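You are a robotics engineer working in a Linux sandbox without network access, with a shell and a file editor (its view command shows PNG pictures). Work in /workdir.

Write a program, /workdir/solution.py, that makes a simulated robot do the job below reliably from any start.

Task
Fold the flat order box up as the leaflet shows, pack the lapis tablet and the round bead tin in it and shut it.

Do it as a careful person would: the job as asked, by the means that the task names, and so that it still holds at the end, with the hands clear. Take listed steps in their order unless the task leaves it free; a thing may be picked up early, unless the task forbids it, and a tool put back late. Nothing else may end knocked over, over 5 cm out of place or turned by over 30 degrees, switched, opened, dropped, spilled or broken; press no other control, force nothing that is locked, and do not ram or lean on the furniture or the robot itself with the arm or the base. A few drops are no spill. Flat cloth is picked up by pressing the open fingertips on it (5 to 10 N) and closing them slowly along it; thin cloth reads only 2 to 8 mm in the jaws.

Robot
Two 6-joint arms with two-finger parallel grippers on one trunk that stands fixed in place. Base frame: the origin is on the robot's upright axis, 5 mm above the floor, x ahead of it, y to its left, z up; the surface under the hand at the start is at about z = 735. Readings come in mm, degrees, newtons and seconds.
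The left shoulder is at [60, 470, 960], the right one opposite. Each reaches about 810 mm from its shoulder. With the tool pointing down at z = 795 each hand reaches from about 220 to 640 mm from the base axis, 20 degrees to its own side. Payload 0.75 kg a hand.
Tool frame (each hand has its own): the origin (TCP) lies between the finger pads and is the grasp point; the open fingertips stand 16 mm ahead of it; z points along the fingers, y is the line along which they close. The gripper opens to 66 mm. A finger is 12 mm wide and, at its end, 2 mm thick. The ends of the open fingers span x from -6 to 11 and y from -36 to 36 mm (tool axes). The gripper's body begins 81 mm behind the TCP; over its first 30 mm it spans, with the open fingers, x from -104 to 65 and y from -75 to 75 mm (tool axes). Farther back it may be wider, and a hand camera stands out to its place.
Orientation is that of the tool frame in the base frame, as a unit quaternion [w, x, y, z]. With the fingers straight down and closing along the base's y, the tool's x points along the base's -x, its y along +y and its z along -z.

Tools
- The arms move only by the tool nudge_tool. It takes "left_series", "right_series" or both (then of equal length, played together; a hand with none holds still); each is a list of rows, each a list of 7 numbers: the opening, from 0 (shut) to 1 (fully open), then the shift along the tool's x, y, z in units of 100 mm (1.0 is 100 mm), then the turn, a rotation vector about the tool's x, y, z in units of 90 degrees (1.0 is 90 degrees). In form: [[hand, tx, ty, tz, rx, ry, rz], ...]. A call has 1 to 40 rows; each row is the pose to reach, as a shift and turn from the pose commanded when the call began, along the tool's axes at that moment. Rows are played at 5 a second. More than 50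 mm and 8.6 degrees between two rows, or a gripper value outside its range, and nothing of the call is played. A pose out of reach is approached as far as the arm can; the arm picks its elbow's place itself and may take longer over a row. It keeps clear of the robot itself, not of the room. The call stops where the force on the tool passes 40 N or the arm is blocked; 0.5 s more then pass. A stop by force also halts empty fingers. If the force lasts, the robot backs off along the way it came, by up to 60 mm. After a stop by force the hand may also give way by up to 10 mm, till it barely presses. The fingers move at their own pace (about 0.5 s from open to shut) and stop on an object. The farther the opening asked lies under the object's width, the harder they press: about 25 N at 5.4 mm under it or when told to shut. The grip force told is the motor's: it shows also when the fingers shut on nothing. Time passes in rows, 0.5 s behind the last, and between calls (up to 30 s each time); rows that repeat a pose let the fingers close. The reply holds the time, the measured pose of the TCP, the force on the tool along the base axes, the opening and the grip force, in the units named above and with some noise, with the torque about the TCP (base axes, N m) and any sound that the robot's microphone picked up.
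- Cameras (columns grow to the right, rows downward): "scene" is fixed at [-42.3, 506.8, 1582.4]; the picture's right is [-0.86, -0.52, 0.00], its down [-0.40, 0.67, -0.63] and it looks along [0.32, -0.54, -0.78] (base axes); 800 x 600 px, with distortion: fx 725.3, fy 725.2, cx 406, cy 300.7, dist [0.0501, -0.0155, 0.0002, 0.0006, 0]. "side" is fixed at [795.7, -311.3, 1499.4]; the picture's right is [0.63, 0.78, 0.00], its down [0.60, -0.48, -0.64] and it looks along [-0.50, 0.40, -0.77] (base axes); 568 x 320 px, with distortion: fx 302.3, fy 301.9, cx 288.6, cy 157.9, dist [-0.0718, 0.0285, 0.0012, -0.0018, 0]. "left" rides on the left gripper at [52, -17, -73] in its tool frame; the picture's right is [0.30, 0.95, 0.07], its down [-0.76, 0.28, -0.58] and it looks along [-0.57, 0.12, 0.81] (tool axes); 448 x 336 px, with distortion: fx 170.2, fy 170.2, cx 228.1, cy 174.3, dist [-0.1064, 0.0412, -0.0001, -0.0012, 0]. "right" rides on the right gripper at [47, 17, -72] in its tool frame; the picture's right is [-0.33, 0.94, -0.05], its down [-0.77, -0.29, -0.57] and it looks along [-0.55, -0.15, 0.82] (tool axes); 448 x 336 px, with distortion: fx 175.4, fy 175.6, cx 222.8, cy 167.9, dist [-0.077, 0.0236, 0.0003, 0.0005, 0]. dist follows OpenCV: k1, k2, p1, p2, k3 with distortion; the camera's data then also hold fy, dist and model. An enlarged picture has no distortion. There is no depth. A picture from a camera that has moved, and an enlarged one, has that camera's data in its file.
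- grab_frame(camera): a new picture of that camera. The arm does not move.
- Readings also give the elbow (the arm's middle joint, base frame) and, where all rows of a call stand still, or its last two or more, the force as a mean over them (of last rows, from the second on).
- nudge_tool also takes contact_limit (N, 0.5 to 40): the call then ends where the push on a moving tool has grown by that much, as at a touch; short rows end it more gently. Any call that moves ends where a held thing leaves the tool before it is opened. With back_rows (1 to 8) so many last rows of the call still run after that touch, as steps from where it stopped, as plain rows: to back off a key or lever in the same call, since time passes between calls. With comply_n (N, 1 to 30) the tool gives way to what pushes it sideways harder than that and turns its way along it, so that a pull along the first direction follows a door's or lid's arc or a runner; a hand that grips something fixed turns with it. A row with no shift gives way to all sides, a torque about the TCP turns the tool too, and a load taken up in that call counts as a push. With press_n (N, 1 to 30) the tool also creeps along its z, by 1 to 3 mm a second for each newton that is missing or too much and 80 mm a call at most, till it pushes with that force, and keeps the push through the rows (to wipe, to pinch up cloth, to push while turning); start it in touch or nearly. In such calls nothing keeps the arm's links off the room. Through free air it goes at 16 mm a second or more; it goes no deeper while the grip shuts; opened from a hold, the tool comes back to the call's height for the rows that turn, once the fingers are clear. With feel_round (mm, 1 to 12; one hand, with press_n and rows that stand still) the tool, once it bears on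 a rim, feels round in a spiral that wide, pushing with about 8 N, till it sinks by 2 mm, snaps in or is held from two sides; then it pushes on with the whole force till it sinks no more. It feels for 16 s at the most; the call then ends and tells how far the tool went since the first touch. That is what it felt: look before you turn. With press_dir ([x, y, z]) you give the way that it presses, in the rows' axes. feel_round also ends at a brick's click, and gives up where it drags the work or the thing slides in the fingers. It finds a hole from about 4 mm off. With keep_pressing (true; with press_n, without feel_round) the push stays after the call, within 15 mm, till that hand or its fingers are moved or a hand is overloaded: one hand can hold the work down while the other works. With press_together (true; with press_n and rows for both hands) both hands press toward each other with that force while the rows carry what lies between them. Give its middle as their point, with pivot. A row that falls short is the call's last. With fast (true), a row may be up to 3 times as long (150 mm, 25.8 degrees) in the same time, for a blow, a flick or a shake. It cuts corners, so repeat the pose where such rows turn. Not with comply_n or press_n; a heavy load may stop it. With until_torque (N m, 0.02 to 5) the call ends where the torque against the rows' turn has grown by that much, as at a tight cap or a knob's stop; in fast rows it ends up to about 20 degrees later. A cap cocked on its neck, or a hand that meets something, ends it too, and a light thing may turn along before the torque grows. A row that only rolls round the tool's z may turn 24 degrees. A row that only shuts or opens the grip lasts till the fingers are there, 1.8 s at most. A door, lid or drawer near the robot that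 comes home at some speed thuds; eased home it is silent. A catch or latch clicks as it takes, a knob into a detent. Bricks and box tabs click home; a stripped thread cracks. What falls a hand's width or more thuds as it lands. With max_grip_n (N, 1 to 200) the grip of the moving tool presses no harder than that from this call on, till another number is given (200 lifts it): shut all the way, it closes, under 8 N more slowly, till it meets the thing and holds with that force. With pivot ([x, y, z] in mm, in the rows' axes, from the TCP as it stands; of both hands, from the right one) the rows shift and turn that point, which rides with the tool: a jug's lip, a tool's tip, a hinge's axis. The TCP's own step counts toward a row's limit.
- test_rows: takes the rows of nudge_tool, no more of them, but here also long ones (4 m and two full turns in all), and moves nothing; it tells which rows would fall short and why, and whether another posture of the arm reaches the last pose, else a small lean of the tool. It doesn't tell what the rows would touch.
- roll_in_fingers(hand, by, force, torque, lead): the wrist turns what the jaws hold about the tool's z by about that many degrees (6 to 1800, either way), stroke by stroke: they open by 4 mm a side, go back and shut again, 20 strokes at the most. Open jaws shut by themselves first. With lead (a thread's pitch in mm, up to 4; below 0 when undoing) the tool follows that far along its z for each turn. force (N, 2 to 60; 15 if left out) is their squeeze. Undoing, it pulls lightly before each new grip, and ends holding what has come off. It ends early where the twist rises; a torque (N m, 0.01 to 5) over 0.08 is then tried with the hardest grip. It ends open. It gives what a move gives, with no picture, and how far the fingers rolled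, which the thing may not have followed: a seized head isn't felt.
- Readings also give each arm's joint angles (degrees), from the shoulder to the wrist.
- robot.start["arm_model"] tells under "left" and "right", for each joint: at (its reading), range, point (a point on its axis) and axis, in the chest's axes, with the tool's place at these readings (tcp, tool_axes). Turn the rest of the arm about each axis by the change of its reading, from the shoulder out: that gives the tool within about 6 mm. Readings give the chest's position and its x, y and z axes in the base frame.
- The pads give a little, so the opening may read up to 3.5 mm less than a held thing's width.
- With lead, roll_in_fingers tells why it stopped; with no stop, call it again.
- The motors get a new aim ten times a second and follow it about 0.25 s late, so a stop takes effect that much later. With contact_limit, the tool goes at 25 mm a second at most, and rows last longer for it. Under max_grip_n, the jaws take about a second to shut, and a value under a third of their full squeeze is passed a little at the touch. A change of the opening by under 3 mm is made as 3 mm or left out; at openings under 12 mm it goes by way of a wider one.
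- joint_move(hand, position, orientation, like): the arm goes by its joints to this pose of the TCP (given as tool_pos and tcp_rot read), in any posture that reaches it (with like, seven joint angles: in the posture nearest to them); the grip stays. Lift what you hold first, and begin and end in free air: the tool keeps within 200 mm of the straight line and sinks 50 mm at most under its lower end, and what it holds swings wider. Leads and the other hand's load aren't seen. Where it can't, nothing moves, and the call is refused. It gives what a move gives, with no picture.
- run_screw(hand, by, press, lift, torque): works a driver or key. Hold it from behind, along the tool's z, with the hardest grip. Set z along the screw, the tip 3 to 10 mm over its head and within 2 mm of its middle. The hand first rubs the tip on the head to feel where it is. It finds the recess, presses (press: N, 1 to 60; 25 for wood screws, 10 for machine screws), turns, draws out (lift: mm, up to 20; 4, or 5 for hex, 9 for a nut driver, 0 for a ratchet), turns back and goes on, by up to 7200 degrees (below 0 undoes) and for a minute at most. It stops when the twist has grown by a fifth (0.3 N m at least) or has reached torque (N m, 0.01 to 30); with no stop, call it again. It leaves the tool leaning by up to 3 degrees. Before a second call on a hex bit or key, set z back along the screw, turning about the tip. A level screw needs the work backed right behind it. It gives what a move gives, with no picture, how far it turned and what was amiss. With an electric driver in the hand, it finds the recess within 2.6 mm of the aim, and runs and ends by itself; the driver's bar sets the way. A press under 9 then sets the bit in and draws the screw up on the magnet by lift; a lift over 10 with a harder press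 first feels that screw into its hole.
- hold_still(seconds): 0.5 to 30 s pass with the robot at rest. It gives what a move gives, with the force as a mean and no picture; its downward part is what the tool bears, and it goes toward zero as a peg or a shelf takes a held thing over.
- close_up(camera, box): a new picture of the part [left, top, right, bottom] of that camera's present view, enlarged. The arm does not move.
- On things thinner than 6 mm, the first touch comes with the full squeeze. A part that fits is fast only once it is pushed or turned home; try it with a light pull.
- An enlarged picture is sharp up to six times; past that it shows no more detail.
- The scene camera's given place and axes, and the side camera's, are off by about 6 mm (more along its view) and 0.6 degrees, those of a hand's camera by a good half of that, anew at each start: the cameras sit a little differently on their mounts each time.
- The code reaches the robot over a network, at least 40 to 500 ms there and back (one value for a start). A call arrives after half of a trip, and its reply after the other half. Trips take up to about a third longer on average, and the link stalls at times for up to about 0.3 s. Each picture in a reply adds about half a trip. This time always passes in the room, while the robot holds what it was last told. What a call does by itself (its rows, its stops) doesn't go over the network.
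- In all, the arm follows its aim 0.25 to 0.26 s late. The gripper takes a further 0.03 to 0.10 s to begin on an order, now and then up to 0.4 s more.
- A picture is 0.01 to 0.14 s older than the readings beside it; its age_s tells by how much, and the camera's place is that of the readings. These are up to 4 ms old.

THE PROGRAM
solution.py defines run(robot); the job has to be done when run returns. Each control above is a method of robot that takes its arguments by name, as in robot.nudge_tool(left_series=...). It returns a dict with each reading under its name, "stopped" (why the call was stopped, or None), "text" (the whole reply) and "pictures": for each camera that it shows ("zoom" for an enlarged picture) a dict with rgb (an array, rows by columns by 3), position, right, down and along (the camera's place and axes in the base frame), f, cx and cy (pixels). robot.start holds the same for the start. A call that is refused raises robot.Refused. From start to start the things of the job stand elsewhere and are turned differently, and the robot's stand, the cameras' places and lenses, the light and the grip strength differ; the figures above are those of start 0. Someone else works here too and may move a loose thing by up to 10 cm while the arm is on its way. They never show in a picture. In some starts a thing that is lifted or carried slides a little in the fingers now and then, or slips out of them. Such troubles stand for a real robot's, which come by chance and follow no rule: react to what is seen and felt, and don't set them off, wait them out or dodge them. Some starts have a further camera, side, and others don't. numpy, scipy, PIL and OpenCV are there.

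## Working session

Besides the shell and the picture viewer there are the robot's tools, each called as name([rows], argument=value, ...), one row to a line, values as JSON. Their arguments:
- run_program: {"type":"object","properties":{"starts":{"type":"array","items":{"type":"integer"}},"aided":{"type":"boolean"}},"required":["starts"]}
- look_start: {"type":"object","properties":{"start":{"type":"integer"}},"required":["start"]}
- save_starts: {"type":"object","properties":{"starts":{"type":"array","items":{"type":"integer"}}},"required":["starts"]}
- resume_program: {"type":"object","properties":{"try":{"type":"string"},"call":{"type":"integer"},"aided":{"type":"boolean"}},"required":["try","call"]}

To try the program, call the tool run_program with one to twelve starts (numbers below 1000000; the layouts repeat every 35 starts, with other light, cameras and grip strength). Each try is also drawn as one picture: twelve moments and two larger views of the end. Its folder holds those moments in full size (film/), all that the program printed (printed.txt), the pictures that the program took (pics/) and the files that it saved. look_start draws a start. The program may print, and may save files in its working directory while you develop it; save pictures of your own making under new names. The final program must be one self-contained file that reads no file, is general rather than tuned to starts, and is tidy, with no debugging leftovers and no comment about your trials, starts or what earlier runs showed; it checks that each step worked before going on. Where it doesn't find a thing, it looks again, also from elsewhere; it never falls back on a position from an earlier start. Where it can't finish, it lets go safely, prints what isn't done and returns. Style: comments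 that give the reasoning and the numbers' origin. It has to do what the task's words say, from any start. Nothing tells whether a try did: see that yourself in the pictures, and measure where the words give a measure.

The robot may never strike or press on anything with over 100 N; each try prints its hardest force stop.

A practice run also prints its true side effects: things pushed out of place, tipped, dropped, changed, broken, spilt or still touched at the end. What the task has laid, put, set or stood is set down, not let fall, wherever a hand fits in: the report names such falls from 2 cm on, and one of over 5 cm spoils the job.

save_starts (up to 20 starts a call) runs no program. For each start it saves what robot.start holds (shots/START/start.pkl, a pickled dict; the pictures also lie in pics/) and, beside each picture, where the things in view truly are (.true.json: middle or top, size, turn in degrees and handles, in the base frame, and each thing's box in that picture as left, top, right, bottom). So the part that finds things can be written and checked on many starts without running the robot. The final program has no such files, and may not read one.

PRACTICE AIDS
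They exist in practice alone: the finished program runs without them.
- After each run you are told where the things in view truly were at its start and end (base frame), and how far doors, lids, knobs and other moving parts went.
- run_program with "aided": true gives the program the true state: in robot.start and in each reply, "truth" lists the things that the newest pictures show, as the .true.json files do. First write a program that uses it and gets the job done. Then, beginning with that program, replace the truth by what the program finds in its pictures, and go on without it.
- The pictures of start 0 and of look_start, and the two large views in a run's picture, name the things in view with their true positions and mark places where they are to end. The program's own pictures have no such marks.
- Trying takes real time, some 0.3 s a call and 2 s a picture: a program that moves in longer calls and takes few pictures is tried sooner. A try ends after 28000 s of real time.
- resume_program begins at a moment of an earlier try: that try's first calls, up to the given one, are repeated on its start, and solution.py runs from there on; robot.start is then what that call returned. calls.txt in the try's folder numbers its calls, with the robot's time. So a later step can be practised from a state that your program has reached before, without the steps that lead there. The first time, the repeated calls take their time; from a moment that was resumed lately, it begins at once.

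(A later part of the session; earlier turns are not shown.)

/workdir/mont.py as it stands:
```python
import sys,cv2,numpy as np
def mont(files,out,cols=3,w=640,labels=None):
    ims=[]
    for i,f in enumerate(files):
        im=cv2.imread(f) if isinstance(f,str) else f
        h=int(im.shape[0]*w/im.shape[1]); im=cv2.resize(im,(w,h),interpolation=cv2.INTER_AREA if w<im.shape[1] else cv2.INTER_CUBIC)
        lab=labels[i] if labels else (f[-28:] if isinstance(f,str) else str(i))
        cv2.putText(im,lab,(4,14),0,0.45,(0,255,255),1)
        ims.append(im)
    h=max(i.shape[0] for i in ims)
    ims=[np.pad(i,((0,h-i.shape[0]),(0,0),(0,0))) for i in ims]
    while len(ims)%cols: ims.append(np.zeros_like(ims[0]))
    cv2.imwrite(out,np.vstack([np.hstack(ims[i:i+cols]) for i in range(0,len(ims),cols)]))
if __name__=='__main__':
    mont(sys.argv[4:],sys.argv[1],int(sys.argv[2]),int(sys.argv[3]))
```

```bash
cd /workdir && cat src/50_bench.py
```

```text
# ---------------------------------------------------------------- the bench

# Work is told in the box's frame. A way to do a hand's part of it is a dict of named strokes, each
# a list of steps; the hand comes down from above to the one named hover. A scene gives the ways that
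# each of the hands working at one time has to choose from.
Choice = namedtuple("Choice", "margin ways bodies")
CARRY_HEIGHT = WALL + 18


def at(point, axes, grip, finger=0, push=(0, 0, 0)):
    """A step for the middle between the fingertips, or for the finger on that side of it."""
    return Step(pose(point, axes) @ pose([0, -finger * grip / 2, 0]), grip, np.array(push, float))


def above(step, by):
    return Step(raised(step.pose, by), step.grip)


def placed(frame, step):
    return Step(frame @ step.pose, step.grip, frame[:3, :3] @ step.push)


def pins(arm, spots, brace=0):
    """Ways to pin the card to the table with the shut fingers, side by side: one fingertip alone
    would pierce it. The soft joints pass on 0.6 of a push, so this gives about 20 N."""
    return [dict(hover=[at([x, y, 32], axes, 0)], press=[at([x, y, 4], axes, 0), at([x, y, 4], axes, 0, 0, (brace, 0, -33))])
            for x, y in spots for roll, turn, lean in product((0, 180), (0, 15, -15, 30), (36, 45, 26))
            for axes in [slanted(arm, lean, 0, turn * arm.side) @ rz(roll)]]


def side_pinch(arm, box, k, y, lean):
    a = box.angles[SIDES[k] + " side"]
    return at([k * (SIDE_X + 24 * cos(a)), y, CARD / 2 + 24 * sin(a)], slanted(arm, lean), 30)


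class Bench:
    """The robot at its table, with what it knows of the things on it."""

    def __init__(self, robot):
        self.room = Room()
        self.arms = Mover(robot, self.room)
        self.left, self.right = self.arms.both
        self.eyes = Eyes(robot, self.room, self.arms.both)
        self.calibration = Calibration([self.eyes.cameras[arm.name] for arm in self.arms.both])
        self.box = Box(pose([400, 0, self.room.table]))
        self.items = {}

    def know(self, box):
        self.box, self.arms.card = box, box.card()

    # ------------------------------------------------------------ moving about the box

    def choose(self, box, scene, least=-6):
        """The ways with the most room for this scene, the first among equals; None if none has
        more than `least`. A raised lid is no obstacle: it is what the hands work on."""
        card, rated = box.folded({"back wall": 0, "lid": 0}).card(), []
        for arm, ways in scene.items():
            rated.append([])
            for way in ways:
                margin, bodies = AMPLE, []
                for step in sum(way.values(), [above(step, 80 - step.pose[2, 3]) for step in way.get("hover", [])]):
                    spare, body = self.room.margin(arm, placed(box.frame, step), card)
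                    margin = min(margin, spare)
                    bodies.append(body)
                    if margin <= least:
                        break
                else:
                    rated[-1].append((margin, way, np.vstack(bodies)))
            if not rated[-1]:
                return None
        best = None
        for pair in product(*[sorted(options, key=lambda option: -option[0]) for options in rated]):
            margins, ways, bodies = zip(*pair)
            if min(margins) > least:
                margin = min(*margins, hands_margin(*bodies) if len(pair) > 1 else AMPLE)
                if margin > least:
                    least, best = margin, Choice(margin, ways, bodies)
        return best

    def ways(self, scene):
        choice = self.choose(self.box, scene)
        if not choice:
            raise Trouble("the hands have no room")
        return choice.ways

    def headroom(self):
        return max(self.arms.card[:, 2].max(initial=0) - self.room.table, 20) + 22

    def together(self, strokes, speed=60, rest=0):
        paths = {arm: [placed(self.box.frame, step) for step in stroke] for arm, stroke in strokes.items()}
        if not self.arms.move(paths, speed, False, rest):
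            raise Trouble("a hand was stopped")

    def go(self, arm, stroke, speed=60, rest=0):
        self.together({arm: stroke}, speed, rest)

    def grip(self, arm, opening):
        """Open or shut the jaws. A push is taken off first, or the hand would jump."""
        self.arms.move({arm: [arm.goal] * (4 * arm.push.any()) + [Step(arm.goal, opening)]}, free=False, rest=3)

    def approach(self, arm, step):
        """Bring a hand above a step, see that the box is still where it was, and come down."""
        self.arms.cross(arm, placed(self.box.frame, step), self.headroom())
        aimed = self.box.frame @ step.pose
        self.look(arm)
        if norm(between(aimed, self.box.frame @ step.pose)[:3]) > 15:
            raise Trouble("the box has moved")
        if not self.arms.move({arm: placed(self.box.frame, step)}, 140):
            raise Trouble(f"the {arm.name} hand met something")
        self.arms.settle(arm)

    def pin(self, arm, way):
        self.approach(arm, *way["hover"])
        self.go(arm, way["press"], 45)

    def park(self, *arms):
        for arm in arms:
            self.arms.cross(arm, at([320, arm.side * 340, self.room.table + 160], slanted(arm, 15), OPEN), self.headroom())
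            if not arm.in_step:
                self.arms.swing(arm, raised(arm.goal, 10))

    # ------------------------------------------------------------ looking

    def look(self, *arms, shapes=()):
        """Follow the box in new pictures, with a choice of shapes if that is in doubt. If it is
        not near where it was, search the table."""
        views = self.eyes.close_ups(padded(np.vstack([self.box.folded(shape).edges() for shape in [{}, *shapes]]), 30), arms)
        box = recognise(views, self.box, shapes)
        if misfit(views, box) > .02:
            views, turns = [self.eyes.whole(name) for name in self.eyes.cameras], heading(box.frame[:, 0]) + np.arange(-50, 51, 5)
            found = sorted((find_box(view, self.box, turns) for view in views), key=lambda found: -found[0])
            boxes = [recognise(views, guess, shapes) for _, guess in found[:3]] + [box]
            box = boxes[likeness(views, boxes, TABLE).argmax()]
            if misfit(views, box) > .06:
                raise Trouble("the box is not to be seen")
        self.know(box)

    def measure(self, shapes, *arms):
        """See, enlarged, which of these shapes the box has; gives its angles."""
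        views = self.eyes.close_ups(padded(self.box.moving(shapes), 20), arms)
        self.know(fit_shape(views, self.box, shapes))
        return [self.box.angles[name] for name in shapes[0]]

    def overlook(self):
        """Bring the left hand's camera steeply over the box, higher than its lid can stand."""
        self.arms.cross(self.left, at(self.box.frame[:3, 3] + [-60, 120, 225], slanted(self.left, -5), OPEN), self.headroom())

    def expect(self, angles):
        self.know(self.box.folded(angles))

    def lookouts(self, arm):
        """Steps from which a hand's camera has the table in view, in postures that differ much."""
        return [at([x, arm.side * y, self.room.table + z], slanted(arm, lean, tilt, arm.side * turn), OPEN)
                for x, y, z, lean, tilt, turn in ((380, 330, 242, 10, 0, 0), (330, 200, 262, 0, 15, 60), (330, 350, 162, 30, -15, 20))]

    def survey(self):
        """Find the blank, the arms' errors, the table and the leaflet."""
        for arm in self.arms.both:
            self.arms.lift(arm, 200)
            self.arms.swing(arm, raised(arm.goal, 10))
        for _ in range(3):
            views = []
            for arm in sorted(self.arms.both, key=lambda arm: arm.side * arm.tip[1, 3]):
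                for step in self.lookouts(arm):
                    self.arms.cross(arm, step, 100)
                    views.append(self.eyes.whole(arm.name))
                any(map(self.calibration.sight_fingers, views[-3:]))
            fixed = [self.eyes.whole(name) for name in self.eyes.fixed]
            self.calibration.lies.append(self.find_blank(views + fixed).frame)
            for view in filter(self.calibration.sight_blank, views):
                view.camera.balance(view, Box(self.calibration.lies[-1]))
            self.chart(views + fixed)
            if self.calibrate():
                return self.chart(views + fixed)
        raise Trouble("the flat box is not to be found")

    def find_blank(self, views):
        """Of the likeliest places in all views, the one where most of its outline fits."""
        def fitting(found):
            _, blank, view = found
            count, _ = fit_camera(view, lambda reach: box_outline(view, blank, reach))
            view.pose = view.camera.true_pose(view)
            return count

        found = [(*find_box(view, self.box, range(first, first + 180, 5)), view) for view in views for first in (-90, 90)]
        return max(sorted(found, key=lambda found: -found[0])[:6], key=fitting)[1]

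    def adopt_calibration(self):
        self.know(Box(self.calibration.lies[-1]))
        self.room.table = self.box.frame[2, 3]
        for view in self.eyes.close_ups(padded(self.box.edges(), 40), ()):
            count, _ = fit_camera(view, lambda reach: box_outline(view, self.box, reach), (40, 20, 8, 4, 2), (8, 1))
            if count > 70:
                view.camera.mount = view.pose @ inv(view.told) @ view.camera.told
                view.camera.balance(view, self.box)

    def chart(self, views):
        self.adopt_calibration()
        for view in views:
            view.pose = view.camera.true_pose(view)
        self.room.chart(views, self.box)
        for name in ITEMS:
            self.spot(name, views)

    def calibrate(self):
        """Sight the blank from near by, in postures like those of the work."""
        x, y, z = self.box.frame[:3, 3]
        for arm in self.arms.both:
            near = np.array([np.clip(x, 340, 420), arm.side * max(arm.side * y, -40), z])
            for ahead, out, up, lean, tilt in ((-80, 110, 60, 10, 0), (-60, 100, 100, 25, 30), (0, 30, 80, 40, 0),
                                               (90, 110, 60, 25, 0), (60, 100, 90, 20, -35)):
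                step = max((at(near + [ahead + shift, arm.side * out, up], slanted(arm, lean, tilt), OPEN)
                            for shift in (0, -40, 40, -80)), key=lambda step: self.arms.margin(arm, [step]))
                if self.arms.margin(arm, [step]) > 10:
                    self.arms.cross(arm, step, 50)
                    self.calibration.sight_blank(self.eyes.whole(arm.name))
            self.park(arm)
        return self.calibration.agrees()

    def from_items(self, points, but):
        """How far these points are from any item but this one."""
        return np.min([np.full(points.shape[:-1], 999)] + [
            beyond(item.size, (points[..., :2] - item.frame[:2, 3]) @ item.frame[:2, :2])
            for item in self.items.values() if item and item.name != but], 0)

    def spot(self, name, views, area=Grid((150, -450), (750, 550), 2.5), needed=.85):
        """Look for an item on the table, away from the other one."""
        to_edge, to_leaflet = (lookup(chart, TABLE.index(area.xy)) for chart in (self.room.to_edge, self.room.to_leaflet))
        allowed = (to_edge > -5) & (to_leaflet > 10) & (self.from_items(area.xy, name) > 15)
        self.items[name] = find_item(views, name, area, self.box, to_edge < 12, np.where(allowed, needed, 2))
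        return self.items[name]

    def spot_near(self, name, place, arm=None):
        """Look closely. Just where the item is expected, half the evidence will do."""
        area = Grid(place - 80, place + 80, 1.5)
        return self.spot(name, self.eyes.close_ups(padded(place, 90), [arm or self.left]), area,
                         np.where(norm(area.xy - place[:2], axis=-1) < 12, .45, .9))

    def seek(self, name):
        """Look for an item all over the table, from one place after the other."""
        views = []
        for step in self.lookouts(self.left):
            self.arms.cross(self.left, step, self.headroom())
            views += [self.eyes.whole(camera) for camera in self.eyes.cameras]
            if self.spot(name, views):
                return self.items[name]
        raise Trouble(f"the {name} is not to be found")

    # ------------------------------------------------------------ carrying

    def grasp(self, item, places):
        """The left hand's best way to take an item across its width and set it down at one of these
        places: the room to spare, the item's frame, the hand's pose in that frame, and the place."""
        def spare(T):
            return self.arms.margin(self.left, [Step(raised(T, up), OPEN) for up in (0, 70)])

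        ways = []
        for lean in (0, 12, -12, 25, -25):      # more would catch on the box's walls
            hand = pose(Z * (3 + 5 * sin(abs(lean))), ry(lean) @ aim(-Z, Y))
            place = max(places, key=lambda place: spare(place @ hand))
            for frame in alike(item):
                beside = self.from_items(apply(frame, [OPEN / 2 * Y, -OPEN / 2 * Y]), item.name).min()
                ways.append((min(spare(frame @ hand), spare(place @ hand), beside), frame, hand, place))
        return max(ways, key=lambda way: way[0])

    def carry(self, name, places):
        """Take an item to one of these places, and see that it lies there."""
        arm, arms = self.left, self.arms
        for _ in range(8):
            item = self.items[name] or self.seek(name)
            spare, planned, hand, place = self.grasp(item, places)
            if spare < 2:
                self.draw_near(item)
                continue
            arms.cross(arm, Step(planned @ hand, OPEN), CARRY_HEIGHT)
            item = self.spot_near(name, planned[:3, 3])
            if not item:
                continue
            frame = min(alike(item), key=lambda frame: norm(between(planned, frame)))
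            if norm(between(planned, frame)) > 12:
                continue
            self.items[name] = None
            if self.deliver(Step(frame @ hand, OPEN), Step(place @ hand, item.size[1] - 14), item.size[1]):
                item = self.spot_near(name, place[:3, 3])
                if item and norm((item.frame - place)[:2, 3]) < 15:
                    return
        raise Trouble(f"the {name} keeps getting away")

    def deliver(self, take, put, width):
        """Grip at one step and let go at the other; says whether the hand kept hold on the way."""
        arm, arms = self.left, self.arms
        arms.move({arm: above(take, 24)}, 140)
        arms.settle(arm)
        arms.move({arm: take}, 40, False)
        self.grip(arm, put.grip)
        arms.lift(arm, 15)
        try:
            if arm.width > width - 9:
                arms.cross(arm, put, CARRY_HEIGHT)
        except Trouble:
            put = take._replace(grip=put.grip)
        held = arm.width > width - 9
        if held:
            arms.move({arm: [above(put, arm.goal[2, 3] - put.pose[2, 3]), above(put, 10)]}, 140)
            arms.move({arm: put._replace(push=-3 * Z)}, 30, False, 1)
            self.grip(arm, min(OPEN, arm.width + 14))
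        arms.lift(arm, 80)
        return held

    def drag(self, arm, step, shift):
        """Press on something at this step and take it along: the pads hold better than the mat."""
        self.arms.move({arm: [step] * 6 + [placed(pose(shift), step)]}, 40, False, press_n=5,
                       press_dir=(-step.pose[2, :3]).tolist())
        arm.in_step = False
        self.park(arm)

    def draw_near(self, item):
        """Drag an item that lies too far out toward the left shoulder."""
        place, ways = item.frame[:3, 3], []
        shift = 90 * rz(heading(self.left.shoulder - place)) @ X
        for lean, arm, roll in product((15, 25, 35, 45), self.arms.both, (1, -1)):
            across = np.cross(Z, arm.shoulder - place)
            ways.append((arm, at(place + (item.size[2] + 3) * Z, about(across, lean) @ aim(-Z, roll * across), 18)))
        arm, step = max(ways, key=lambda way: self.arms.margin(way[0], [way[1], above(way[1], 40), placed(pose(shift), way[1])]))
        self.arms.cross(arm, step, self.headroom())
        item = self.spot_near(item.name, place, arm)
        if item and norm(item.frame[:3, 3] - place) < 8:
            self.drag(arm, step, shift)
            self.spot_near(item.name, place + shift * .7)
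        else:
            self.park(arm)

    def slide(self, frame):
        """Wipe the flat blank part of the way to a new place, under two fingertips."""
        wanted = (frame - self.box.frame)[:3, 3]
        wanted *= min(1, 115 / norm(wanted))
        shift = 1.1 * wanted + 9 * unit(wanted)     # the pads slip by a tenth, and the soft arm trails
        # Pressed on the line through its middle, it does not turn. A hand that pushes away from
        # its shoulder wedges itself against the table, so pulling counts for more.
        spots = [np.clip([0, -50, 4] + ahead * unit(shift) @ self.box.frame[:3, :3], (-25, -200, 4), (25, 150, 4))
                 for ahead in (0, 50, 110, 200)]
        ways = [(arm, placed(self.box.frame, at(spot, slanted(arm, lean), 60)))
                for spot in spots for lean in (15, 30) for arm in self.arms.both]
        arm, step = max(ways, key=lambda way: self.arms.margin(way[0], [way[1], placed(pose(shift), way[1])])
                        - 10 * max(0, unit(shift) @ unit(self.box.frame[:3, 3] - way[0].shoulder)))
        self.approach(arm, above(placed(inv(self.box.frame), step), 5))
        self.know(self.box.put(pose(wanted) @ self.box.frame))
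        self.drag(arm, step, shift)
        self.look(arm)

    def shift(self, frame):
        """Carry the box by a raised side, to a new place or as far that way as a hand reaches."""
        pinches = [(arm, side_pinch(arm, self.box, k, y, lean)) for y in (0, -30, 30) for lean in (15, 30, 5)
                   for k in SIDES if self.box.angles[SIDES[k] + " side"] > 55 for arm in self.arms.both]
        for part in (1, .7, .4):
            goal = self.box.frame @ small(between(self.box.frame, frame) * part)
            ends = [(T, self.box.put(T).card()) for T in (self.box.frame, goal)]
            margins = [min(self.room.margin(arm, placed(T, above(pinch, up)), card)[0] for T, card in ends for up in (0, 50))
                       for arm, pinch in pinches]
            if max(margins) > 4:
                break
        arm, pinch = pinches[np.argmax(margins)]
        self.approach(arm, pinch)
        self.grip(arm, 0)
        self.know(self.box.put(goal))
        self.go(arm, [pinch._replace(grip=0)], 80)
        self.grip(arm, pinch.grip)
        self.park(arm)
        self.look(arm)
```

```bash
cd /workdir && cat src/35_vision.py src/37_eyes.py
```

```text
# ---------------------------------------------------------------- pictures

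CARD_COLOUR = np.array([1.16, 1, .84])      # its mean hue over many cameras; each is balanced to it


def told_pose(picture):
    axes = np.column_stack([picture["right"], picture["down"], picture["along"]])
    return pose(picture["position"], Rotation.from_matrix(axes).as_matrix())


class Camera:
    """What has to be put right in a camera's place and colours."""

    def __init__(self, name, picture, arm):
        self.name, self.arm, self.gain = name, arm, np.ones(3)
        self.told = inv(arm.read) @ told_pose(picture) if arm else told_pose(picture)
        self.mount = self.told      # its true pose; for a hand camera, seen from the fingertips

    def true_pose(self, view):
        error = self.mount @ inv(self.told)
        if self.arm:
            error = self.arm.true_pose(view.q) @ error @ inv(self.arm.forward(view.q))
        return error @ view.told

    def balance(self, view, blank):
        points = apply(blank.frame, Grid((-60, -260), (60, 160), 10).at(CARD))
        rgb = view.colours(view.pixels(points))[:, view.shows(points)[1]]
        if rgb.shape[1] > 50:
            self.gain = self.gain * CARD_COLOUR / np.median(rgb / rgb[1], 1)


class View:
    """A picture of the room, the camera that took it, and the balls that stood in its way."""

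    def __init__(self, camera, picture, room, screens):
        self.camera, self.room, self.screens = camera, room, screens
        self.rgb = cv2.GaussianBlur(picture["rgb"].astype(np.float32), (0, 0), .7) + 8
        self.focal = np.array([picture["f"], picture.get("fy", picture["f"])])
        self.centre = np.array([picture["cx"], picture["cy"]])
        self.dist = np.zeros(5) if picture.get("dist") is None else picture["dist"]
        self.size = np.array(self.rgb.shape[1::-1])
        self.told = told_pose(picture)
        self.q = camera.arm and camera.arm.q
        self.pose = camera.true_pose(self)

    def pixels(self, points, camera=None):
        p = apply(inv(self.pose if camera is None else camera), points)
        x, y = (np.clip(p[..., i] / np.maximum(p[..., 2], 1), -3, 3) for i in (0, 1))
        k1, k2, p1, p2, k3 = self.dist
        r2 = x * x + y * y
        bent = np.minimum(r2, 1.5 * norm(self.centre / self.focal) ** 2)   # the model holds in view only
        scale = 1 + bent * (k1 + bent * (k2 + bent * k3))
        return self.centre + self.focal * np.stack([x * scale + 2 * p1 * x * y + p2 * (r2 + 2 * x * x),
                                                    y * scale + 2 * p2 * x * y + p1 * (r2 + 2 * y * y)], -1)

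    def grain(self, points):
        """How many mm a pixel covers at these points."""
        return np.maximum(apply(inv(self.pose), points)[..., 2], 1) / self.focal[0]

    def sees(self, points):
        at = self.pixels(points)
        rays, centres = points - self.pose[:3, 3], self.screens[:, :3] - self.pose[:3, 3]
        lengths = norm(rays, axis=-1, keepdims=True)
        along = np.float32(rays / lengths) @ np.float32(centres.T)
        grazing = np.sqrt(np.maximum((centres ** 2).sum(1) - (self.screens[:, 3] + 3) ** 2, 0))
        return ((at > 1) & (at < self.size - 2)).all(-1) & ~((along > grazing) & (along < lengths)).any(-1)

    def colours(self, pixels):
        """Red, green and blue at these pixels; outside the picture black."""
        found = cv2.remap(self.rgb, pixels.astype(np.float32).reshape(len(pixels), -1, 2), None,
                          cv2.INTER_LINEAR, borderValue=(1, 1, 1))
        return np.moveaxis(found.reshape(*pixels.shape[:-1], 3) * self.camera.gain, -1, 0)

    def shows(self, points):
        """Which of these points are in sight, and which of them look like card and like mat."""
        seen, rgb = self.sees(points), self.colours(self.pixels(points))
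        return seen, seen & is_card(rgb), seen & is_mat(rgb)

    def shadows(self, box):
        """The parts of the table that the box's faces hide."""
        eye, table = self.pose[:3, 3], box.frame[2, 3]
        return [eye + (face - eye) * (eye[2] - table) / np.maximum(eye[2] - face[:, 2:], 10) for face in box.faces()]

    def across(self, points, along, outward):
        """Pixels of points on edges that run `along`, and the picture's normals of these edges."""
        at = self.pixels(points)
        normals = (self.pixels(points + along) - at)[:, ::-1] * [1, -1]
        normals /= norm(normals, axis=1, keepdims=True) + 1e-9
        return at, normals * np.sign((normals * (self.pixels(points + outward) - at)).sum(1, keepdims=True))

    def find_edges(self, at, normals, reach, judge):
        """Search `reach` pixels along the normals for the sharpest step that `judge` accepts."""
        steps = np.arange(-reach - 3, reach + 3.1, .5)
        rgb = self.colours(at[:, None] + normals[:, None] * steps[:, None])
        slope = abs(rgb[:2, :, 5:-7] - rgb[:2, :, 7:-5]).sum(0)
        merit = slope * judge(rgb[:, :, :-12], rgb[:, :, 12:]) * (np.minimum(rgb[0, :, :-12], rgb[0, :, 12:]) > 8)
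        rows, best = np.arange(len(at)), merit.argmax(1).clip(1, slope.shape[1] - 2)
        before, peak, after = (slope[rows, best + i] for i in (-1, 0, 1))
        shift = steps[6:-6][best] + np.clip((after - before) / (4 * peak - 2 * before - 2 * after + 1e-6), -1, 1) / 2
        return at + normals * shift[:, None], merit[rows, best] > 14


def warmth(rgb):
    """About 0.24 for card, 0 for grey, and below that for the mat."""
    return np.log(rgb[0] / np.sqrt(rgb[1] * rgb[2]))


def greenness(rgb):
    """About -0.02 for card, paper and the arms; for the mat 0.04 under glare, else 0.1 or more."""
    return np.log(rgb[1] / rgb[0] ** .6 / rgb[2] ** .4)


def is_card(rgb):
    return (warmth(rgb) > .05) & (rgb[0] > 70)


def is_mat(rgb):
    return (greenness(rgb) > .025) & (rgb[1] > np.maximum(rgb[0], .72 * rgb[2])) & (rgb[1] > 40)


def card_on_mat(inside, outside):
    return (warmth(inside) > np.maximum(warmth(outside) + .2, .03)) & (outside[1] > 1.05 * outside[0])


def finger_on_anything(inside, outside):
    return (inside.max(0) < 110) & (outside[1] > 1.4 * inside[1])


class Outline:
    """Edges found in a picture, and the points of a model that belong on them."""

    def __init__(self, view, places):
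        self.view, self.places, self.points = view, places, {}
        self.found, self.normals = np.zeros((2, 0, 2))

    def search(self, name, points, at, normals, reach, judge):
        if len(points):
            found, good = self.view.find_edges(at, normals, reach, judge)
            self.points[name] = points[good]
            self.found, self.normals = np.vstack([self.found, found[good]]), np.vstack([self.normals, normals[good]])

    def model(self, places=None):
        places = places or self.places
        return np.vstack([np.zeros((0, 3))] + [apply(places[name], p) for name, p in self.points.items()])

    def misses(self, places=None, camera=None):
        """Pixels by which the model would miss the edges from these places or this camera."""
        return ((self.view.pixels(self.model(places), camera) - self.found) * self.normals).sum(1)


def box_outline(view, box, reach):
    """Where the box's edges stand against the mat."""
    outline, mask = Outline(view, box.places()), paint(view.size, map(view.pixels, box.faces()))
    for name, T in outline.places.items():
        points, out = RIMS[name]
        sight = apply(inv(T), view.pose[:3, 3]) - points
        # Of a cut edge's two borders, the outline is the one between a seen and an unseen face.
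        face = -np.sign((sight * out).sum(1) * sight[:, 2])[:, None] * Z
        points = points + face * CARD / 2
        at, normals = view.across(apply(T, points), np.cross(out, Z) @ T[:3, :3].T, (out + face) @ T[:3, :3].T)
        bare = lookup(mask, at + 3 * normals) + lookup(mask, at + 5 * normals) == 0
        bare &= ((at > 4) & (at < view.size - 5)).all(1) & view.sees(apply(T, points))
        outline.search(name, points[bare], at[bare], normals[bare], reach, card_on_mat)
    return outline


def finger_outline(view, reach):
    """Where the ends of its own open fingers show in a hand camera whose pose is told from them."""
    edges = []
    for side in (1, -1):
        flats = [0, -side, -FINGER_GAP], [0, side, FINGER_GAP + FINGER_THICKENS]
        for v, flat in enumerate(flats):
            edges += [(on_finger(side, OPEN, u, v, 0), X, flat, Z) for u in np.linspace(-.7, .7, 5)]
            for u in (1, -1):
                edge = on_finger(side, OPEN, u, v, np.arange(3, 22, 2))
                edges += [(point, edge[1] - edge[0], flat, [u, 0, FINGER_WIDENS + u * FINGER_DRIFT]) for point in edge]
    points, along, one, other = np.array(edges).transpose(1, 0, 2)
    sight = view.pose[:3, 3] - points
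    bare = (sight * one).sum(1) * (sight * other).sum(1) < 0
    outline = Outline(view, {"hand": np.eye(4)})
    outline.search("hand", points[bare], *view.across(points[bare], along[bare], (one + other)[bare]),
                   reach, finger_on_anything)
    return outline


def fit_camera(view, outline_within, reaches=(16, 8, 4, 2), doubt=(20, 4)):
    """Move the view's camera, by about `doubt` mm and degrees at most, until an outline fits.
    Gives the number of edge points that agree and the covariance of the camera's pose."""
    first = view.pose
    shift = np.zeros(6)
    for reach in reaches:
        outline = outline_within(reach)
        shift, covariance = robust_fit(lambda v: outline.misses(camera=first @ small(v)) * 4 / reach,
                                       np.repeat(doubt, 3), shift)
        view.pose = first @ small(shift)
    return (abs(outline.misses()) < .7).sum(), covariance


def fit_box(views, box):
    """The box's place and folds, near the given ones, that best fit its outline in all views, and
    how many mm its place is still in doubt. A hand camera counts for more than a fixed one, since
    it shares what is left of its arm's errors."""
    def shaped(v):
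        return Box(box.frame @ pose([*v[:2], 0], rz(v[2])), {n: box.angles[n] + d for n, d in zip(PANELS, v[3:])})

    def misses(v):
        places, shifts = shaped(v).places(), v[3 + len(PANELS):].reshape(-1, 3)
        return np.concatenate([outline.misses(places, pose(shift) @ outline.view.pose)
                               for outline, shift in zip(outlines, shifts)]) * grain / np.hypot(reach / 4, grain / 2)

    doubt = np.concatenate([[15, 15, 5], [2] * len(PANELS)] + [[.5, .5, 1.5] if v.camera.arm else [2, 2, 1] for v in views])
    values = 0. * doubt
    for reach in (20, 10, 5, 3):
        outlines = [box_outline(v, shaped(values), np.clip(round(reach / v.grain(box.frame[:3, 3])), 2, 30)) for v in views]
        grain = np.concatenate([outline.view.grain(outline.model()) for outline in outlines])
        # Neighbouring edge points err together, so ten of them count as one.
        values, covariance = robust_fit(misses, doubt, values, 3, .1)
    return shaped(values), np.sqrt(np.diag(covariance)[:3] @ [1, 1, 4])


def misfit(views, box):
    """The share of the box that looks like mat."""
    seen, _, mat = np.sum([view.shows(box.middles()) for view in views], (0, 2))
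    return mat / max(seen, 1)


def find_box(view, box, turns):
    """The best place in a picture for this shape, with card inside it and mat around it, after
    its score between 0 and 1."""
    place = box.frame[:3, 3]
    _, card, mat = np.float32(view.shows(TABLE.at(place[2])))
    sight, near, found = view.pose[:3, 3] - place, Grid((-350, -350), (350, 350), TABLE.cell), []
    for turn in turns:
        inside = near.paint(face - face[:, 2:] * sight / sight[2] for face in box.put(pose(axes=rz(turn))).faces())
        ring = ~inside & (near.distance(inside) < 20)
        score = cv2.filter2D(card - mat, -1, inside / inside.sum(), borderType=cv2.BORDER_CONSTANT)
        score *= cv2.filter2D(mat, -1, ring / ring.sum(), borderType=cv2.BORDER_CONSTANT)
        found.append((score.max(), box.put(pose([*TABLE.xy.reshape(-1, 2)[score.argmax()], place[2]], rz(turn)))))
    return max(found, key=lambda scored: scored[0])


def fluting(view, T, name):
    """How strongly the flutes show where a panel's cut edge would be: light and dark take turns
    along it every few mm, which gives 0.1 or more, against 0.02 on plain card."""
    points, out = RIMS[name]
    cut = (out[:, 0] * np.sign(points[:, 0]) > .7) & ((apply(inv(T), view.pose[:3, 3]) * out).sum(1) > (points * out).sum(1))
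    if not cut.any():
        return 0
    ends = apply(T, points[cut, None] + np.cross(out[cut], Z)[:, None] * np.arange(-3, 4)[:, None])
    rgb = view.colours(view.pixels(ends))
    steps = np.minimum(abs(np.log(rgb[0, :, 2:] / rgb[0, :, :-2])), .25).mean(1)
    return (steps * view.sees(ends[:, 3]) * (warmth(rgb).min(1) > 0)).mean()


def likeness(views, boxes, near):
    """For each box, the mm² of this grid where it would hide card, less twice those of mat. Wood
    and floor beyond the mat look like card, and so may the mat's glare in a flat view."""
    scores, points = np.zeros(len(boxes)), near.at(boxes[0].frame[2, 3])
    for view in views:
        _, card, mat = np.float32(view.shows(points))
        sight = view.pose[:3, 3] - points
        card *= (lookup(view.room.to_edge, TABLE.index(points)) > 3) & (sight[..., 2] > sin(25) * norm(sight, axis=-1))
        scores += [(card - 2 * mat)[near.paint(view.shadows(box))].sum() for box in boxes]
    return scores * near.cell ** 2


def fit_shape(views, box, shapes):
    """The box in the best of these shapes. A panel should hide card and no mat, and have flutes
    at its edge; where neither tells, the angle nearest to the expected one wins."""
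    boxes, corners = [box.folded(shape) for shape in shapes], box.moving(shapes)
    border = 20 + np.ptp(corners[:, 2])
    # Scaled so that a strip of 1 mm along an edge, flutes of 0.01 and 10 degrees weigh the same.
    width = max(np.ptp(PANELS[name].outline @ PANELS[name].out[1::-1]) for name in shapes[0])
    scores = likeness(views, boxes, Grid(corners.min(0) - border, corners.max(0) + border, 1.5)) / (2 * width)
    for (i, variant), name in product(enumerate(boxes), shapes[0]):
        scores[i] -= abs(variant.angles[name] - box.angles[name]) / 10
        if name.endswith(("side", "ear", "wing")):
            scores[i] += sum(100 * max(0, fluting(view, variant.places()[name], name) - .04) for view in views)
    return boxes[scores.argmax()]


def recognise(views, box, shapes):
    """The box near where it is expected. Where the arms hide most of it, it is taken to be there."""
    for _ in range(1 + bool(shapes)):
        shaped = fit_shape(views, box, shapes) if shapes else box
        fitted, doubt = fit_box(views, shaped)
        if doubt > 3:
            return shaped
        box = box.put(fitted.frame)
    return fitted


# The two things to pack: length, width, height and corner radius. Sizes differ by up to 8 %.
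ITEMS = {"tablet": np.array([76.5, 48.5, 17, 8]), "tin": np.array([53, 53, 18, 26.5])}
Item = namedtuple("Item", "name frame size")        # frame: middle of its underside, x along its length


def alike(item):
    """The frames from which an item looks the same."""
    return [item.frame @ pose(axes=rz(turn)) for turn in range(0, 360, 30 if item.name == "tin" else 180)]


def beyond(size, points):
    """How far points, told in its frame, lie outside an item's outline."""
    out = abs(points) - size[:2] / 2 + size[3]
    return norm(np.maximum(out, 0), axis=-1) + np.minimum(out.max(-1), 0) - size[3]


def bare(view, points, box, border):
    """Which of these level points are in sight, and which of them show the mat, its wooden border
    or the box. The tin's lid can take on the hue of card, but then it is paler or much darker."""
    def covered(faces):
        return lookup(cv2.dilate(paint(view.size, map(view.pixels, faces)), None, iterations=2), pixels) > 0

    pixels, level = view.pixels(points), points[0, 0, 2]
    seen, wood, mat = view.shows(points)
    seen &= ~covered(np.maximum(face, [-np.inf, -np.inf, level]) for face in box.faces() if face[:, 2].max() > level)
    rgb = view.colours(pixels)
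    card = seen & covered(box.faces()) & (warmth(rgb) > .05)
    if card.any():
        card &= (rgb[0] > .55 * np.median(rgb[0][card])) & (warmth(rgb) > .6 * np.median(warmth(rgb)[card]))
    return seen, seen & (mat | wood & border | card)


def find_item(views, name, area, box, border, needed):
    """The place in this grid where an item's shape is not bare and its surroundings are, which
    scores up to 2; None if no cell has the score that is `needed` there."""
    base, looks, ground = box.frame[2, 3], 1e-9, 0
    # The tin's side mirrors the mat, so only its lid tells. Sharper views count for more.
    for view, height in product(views, (17, 12 if name == "tin" else 4)):
        points = area.at(base + height)
        seen, empty = bare(view, points, box, border)
        weight = np.maximum(view.grain(points), 1) ** -2
        looks, ground = looks + seen * weight, ground + empty * weight
    solid = np.float32(np.clip(1 - 4 * ground / looks, -1, 1) * (looks > 1e-9))
    reach = area.cell * round(60 / area.cell)
    near, best, found = Grid((-reach, -reach), (reach, reach), area.cell), 0, None
    for scale, turn in product((.88, .94, 1, 1.06), [0] if name == "tin" else range(0, 180, 4)):
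        size = ITEMS[name] * scale
        outside = beyond(size, near.xy @ rz(turn)[:2, :2])
        inner, outer = (outside < 0) * np.exp(outside / 8), (outside > 0) * np.exp(-outside / 5)
        score = cv2.filter2D(solid, -1, inner / inner.sum() - outer / outer.sum(), borderType=cv2.BORDER_CONSTANT)
        score *= score > needed
        if score.max() > best:
            best = score.max()
            found = Item(name, pose([*area.xy.reshape(-1, 2)[score.argmax()], base], rz(turn)), size)
    return found

class Eyes:
    """Takes the pictures."""

    def __init__(self, robot, room, arms):
        self.robot, self.room, self.arms = robot, room, arms
        pictures, hands = robot.start["pictures"], {arm.name: arm for arm in arms}
        self.cameras = {name: Camera(name, picture, hands.get(name)) for name, picture in pictures.items()}
        self.fixed = [name for name in pictures if name not in hands]
        self.first = {name: self.develop(name, picture) for name, picture in pictures.items()}

    def develop(self, name, picture):
        screens = []
        for arm in self.arms:
            q = arm.solve(arm.tip)
            body, upper_arm = arm.body(q, arm.width), np.linspace([*arm.chain(q)[1], 42], [*arm.shoulder, 50], 7)
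            screens += [body[:8]] if arm.name == name else [body, upper_arm]
        return View(self.cameras[name], picture, self.room, np.vstack(screens))

    def whole(self, name):
        return self.develop(name, self.robot.grab_frame(camera=name)["pictures"][name])

    def close_ups(self, points, arms):
        """Views of these points from the fixed cameras and these arms, as far as they are in sight."""
        views = []
        for name in [arm.name for arm in arms] + self.fixed:
            camera, lens = self.cameras[name], self.first[name]
            at = lens.pixels(points, camera.arm.tip @ camera.mount if camera.arm else camera.mount)
            low, high = (np.clip(corner, 0, lens.size).astype(int) for corner in (at.min(0), at.max(0)))
            if (high - low > .7 * lens.size).any():
                views.append(self.whole(name))
            elif (high - low > 10).all():
                reply = self.robot.close_up(camera=name, box=[*low.tolist(), *high.tolist()])
                views.append(self.develop(name, reply["pictures"]["zoom"]))
        return views


def padded(points, by):
    return np.vstack([points + by * way for way in (X, -X, Y, -Y)])


# ---------------------------------------------------------------- calibration

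# A hand camera's pose as measured against the blank while it lay in its place number `lie`,
# or, with no `lie`, against its own fingers.
Sighting = namedtuple("Sighting", "camera q lie pose weight")

# How far each error may be expected to go: joint offsets, flex per N m, the camera's mount.
ERROR_SIZES = np.array([2, 2, 2, 2, 2, 2, .01, .08, .25, 1, 1, 1, 3, 3, 4, .5, .5, .5])
# What the errors leave unexplained at the fingertips, in mm and degrees.
ARM_SCATTER, FINGER_SCATTER = np.repeat([.6, .15], 3), np.repeat([.2, 1.], 3)


class Calibration:
    """Finds the errors of the arms' readings, with the flat blank as the target."""

    def __init__(self, cameras):
        self.cameras, self.sightings, self.lies = cameras, [], []
        self.errors = np.zeros((2, len(ERROR_SIZES)))

    def note(self, view, lie, T, covariance, scatter):
        lever = inv(view.camera.mount)[:3, 3]
        scatter = scatter * np.block([[np.eye(3), np.cross(np.eye(3), np.radians(lever))], [np.zeros((3, 3)), np.eye(3)]])
        self.sightings.append(Sighting(view.camera, view.q, lie, T, inv(np.linalg.cholesky(covariance + scatter @ scatter.T))))

    def sight_fingers(self, view):
        view.pose = view.camera.told
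        count, covariance = fit_camera(view, lambda reach: finger_outline(view, reach), (14, 8, 4, 2), (3, .35))
        if count > 25:
            self.note(view, None, view.pose, covariance, FINGER_SCATTER)
        view.pose = view.camera.true_pose(view)
        return count > 25

    def sight_blank(self, view):
        blank = Box(self.lies[-1])
        view.pose = view.camera.true_pose(view)
        count, covariance = fit_camera(view, lambda reach: box_outline(view, blank, reach), (24, 16, 8, 4, 2))
        if count > 70:
            self.note(view, len(self.lies) - 1, inv(blank.frame) @ view.pose, covariance, ARM_SCATTER)
            self.solve()
        return count > 70

    def misses(self, sighting):
        camera = sighting.camera
        expected = camera.mount
        if sighting.lie is not None:
            expected = inv(self.lies[sighting.lie]) @ camera.arm.true_pose(sighting.q) @ expected
        return sighting.weight @ between(sighting.pose, expected)

    def solve(self):
        """Set the arms' errors and the blank's places to fit all sightings."""
        def misses(change):
            values = first + change
            self.errors = values[:self.errors.size].reshape(2, -1)
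            for camera, errors in zip(self.cameras, self.errors * ERROR_SIZES):
                camera.arm.offset, camera.arm.flex, camera.mount = errors[:6], errors[6:12], camera.told @ small(errors[12:])
            height, *lies = values[self.errors.size:]
            self.lies = [pose([x, y, height], rz(turn)) for x, y, turn in np.reshape(lies, (-1, 3))]
            return np.concatenate([self.errors.ravel(), change[self.errors.size:] / 100, *map(self.misses, self.sightings)])

        first = np.r_[self.errors.ravel(), self.lies[-1][2, 3],
                      np.ravel([[*T[:2, 3], heading(T[:, 0])] for T in self.lies])]
        misses(least_squares(misses, 0 * first, loss="soft_l1", f_scale=2, max_nfev=30, ftol=1e-4).x)

    def agrees(self):
        """Whether the blank has lain still in its last place. If not, those sightings are dropped."""
        last = len(self.lies) - 1
        fits = [abs(self.misses(s)).max() < 6 for s in self.sightings if s.lie == last]
        if fits.count(True) >= 6 and fits.count(False) < 2:
            return True
        self.sightings = [s for s in self.sightings if s.lie != last]
        self.solve()
        return False
```

```bash
cd /workdir && head -c 1500 runs/072_start84/out.txt; python3 mont.py tmp/m.jpg 3 400 runs/072_start84/pics/018_scene.png runs/072_start84/pics/019_side.png runs/072_start84/pics/005_right.png runs/072_start84/pics/007_right.png runs/072_start84/pics/012_left.png runs/072_start84/pics/015_left.png; cat src/dev.py | head -60
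```

```text
110 TROUBLE the flat box is not to be found: cal[-1 -3 0]z0 tab[16 308]-82 tin[4 4] False0f0f cal[0 1 0]z5 tab[0 2]2 tin[-1 2] False0f0f0f0f cal[-2 3 0]z2 tab[-1 2]2 tin[-2 0] False0f0f0f0f0f0f 
end 147 s cpu 21
import pickle
np.set_printoptions(precision=1,suppress=True,linewidth=220)
SHORT={'right side':'Rs','left side':'Ls','right front ear':'Rf','left front ear':'Lf','right back ear':'Rb','left back ear':'Lb','front wall':'F','wall top':'T','inner wall':'I','back wall':'Bk','lid':'Lid','right lid wing':'Rw','left lid wing':'Lw','lid flap':'Fl'}
class Spy:
    """dev wrapper: logs all calls"""
    def __init__(s,robot):
        s.r=robot; s.start=robot.start; s.Refused=robot.Refused; s.log=[]; s.n=0; s.T={n:{'now':0} for n in SHORT.values()}; s.seen=set(); s.eat('start',{},robot.start)
    def eat(s,name,k,r):
        d={a:b for a,b in r.items() if a!='pictures'}; d['pics']={c:{a:b for a,b in p.items() if a!='rgb'} for c,p in r.get('pictures',{}).items()}
        d['call']=name; d['n']=s.n; s.log.append(d); s.t=r.get('time_s',getattr(s,'t',0))
        if r.get('truth'):
            for t in r['truth']:
                n=t['name'].replace('flat order box','').strip() or 'B'; n=SHORT.get(n,n); s.T[n]=t; s.seen.add(n)
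        odd=[l for l in r.get('text','').split('\n') if l and not l.startswith(('stops so','time_s','left_','right_','chest','left joints','right joints'))]
        if odd and name not in('grab_frame','close_up'): print('  #',s.n,'|'.join(odd)[:130])
    def __getattr__(s,name):
        def f(**k):
            r=getattr(s.r,name)(**k); s.n+=1; s.eat(name,k,r); return r
        return f
    def save(s): pickle.dump(s.log,open('log.pkl','wb'))
    def state(s):
        if 'B' not in s.T: return ''
        b=s.T['B']; return f"B{[int(v) for v in b['centre']]} {wrap(b['yaw']-180):.0f} t{b.get('tilt',0):.0f} "+' '.join(f"{n}{s.T[n]['now']:.0f}" for n in SHORT.values() if n in s.seen and abs(s.T[n]['now'])>.6)
    def zoom(s,p,size=400,cam='scene'):
        c=s.cams[cam]; q=np.asarray(p)-c['position']; z=q@c['along']; u=c['f']*q@c['right']/z+c['cx']; v=c['f']*q@c['down']/z+c['cy']; w=size/2*c['f']/z; H,W=c['shape']
        return s.close_up(camera=cam,box=[int(max(0,u-w)),int(max(0,v-w*.75)),int(min(W,u+w)),int(min(H,v+w*.75))])
    def frame(s,z):
        P=[];Q=[]
        for n,k,p in(('B','centre',(0,0)),('Rs','pivot',(-81.5,0)),('Ls','pivot',(81.5,0)),('F','pivot',(0,76.5)),('Bk','pivot',(0,-76.7)),('T','pivot',(0,124.6)),('Lid','pivot',(0,-124.7)),('Fl','pivot',(0,-267.9))):
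            if n not in s.seen: continue
            if n=='T': p=(0,76.5+48.1*cos(s.T['F']['now']))
            if n=='Lid': p=(0,-76.7-48*cos(s.T['Bk']['now']))
            if n=='Fl': p=(0,-76.7-48*cos(s.T['Bk']['now'])-143.2*cos(s.T['Bk']['now']+s.T['Lid']['now']))
            P.append(complex(*p)); Q.append(complex(*s.T[n][k][:2]))
        P=np.array(P);Q=np.array(Q); w=((Q-Q.mean())*np.conj(P-P.mean())).sum(); w/=abs(w); c=Q.mean()-w*P.mean()
        return pose([c.real,c.imag,z],rz(np.degrees(np.angle(w))))
def cams_of(start): return {n:{**{k:v for k,v in c.items() if k!='rgb'},'shape':c['rgb'].shape[:2]} for n,c in start['pictures'].items()}

import builtins
_out=open('out.txt','w')
def print(*a,sep=' '): builtins.print(__import__('re').sub(' +',' ',sep.join(map(str,a))).replace('[ ','[').replace('. ',' ').replace('.]',']'),file=_out,flush=True)
```

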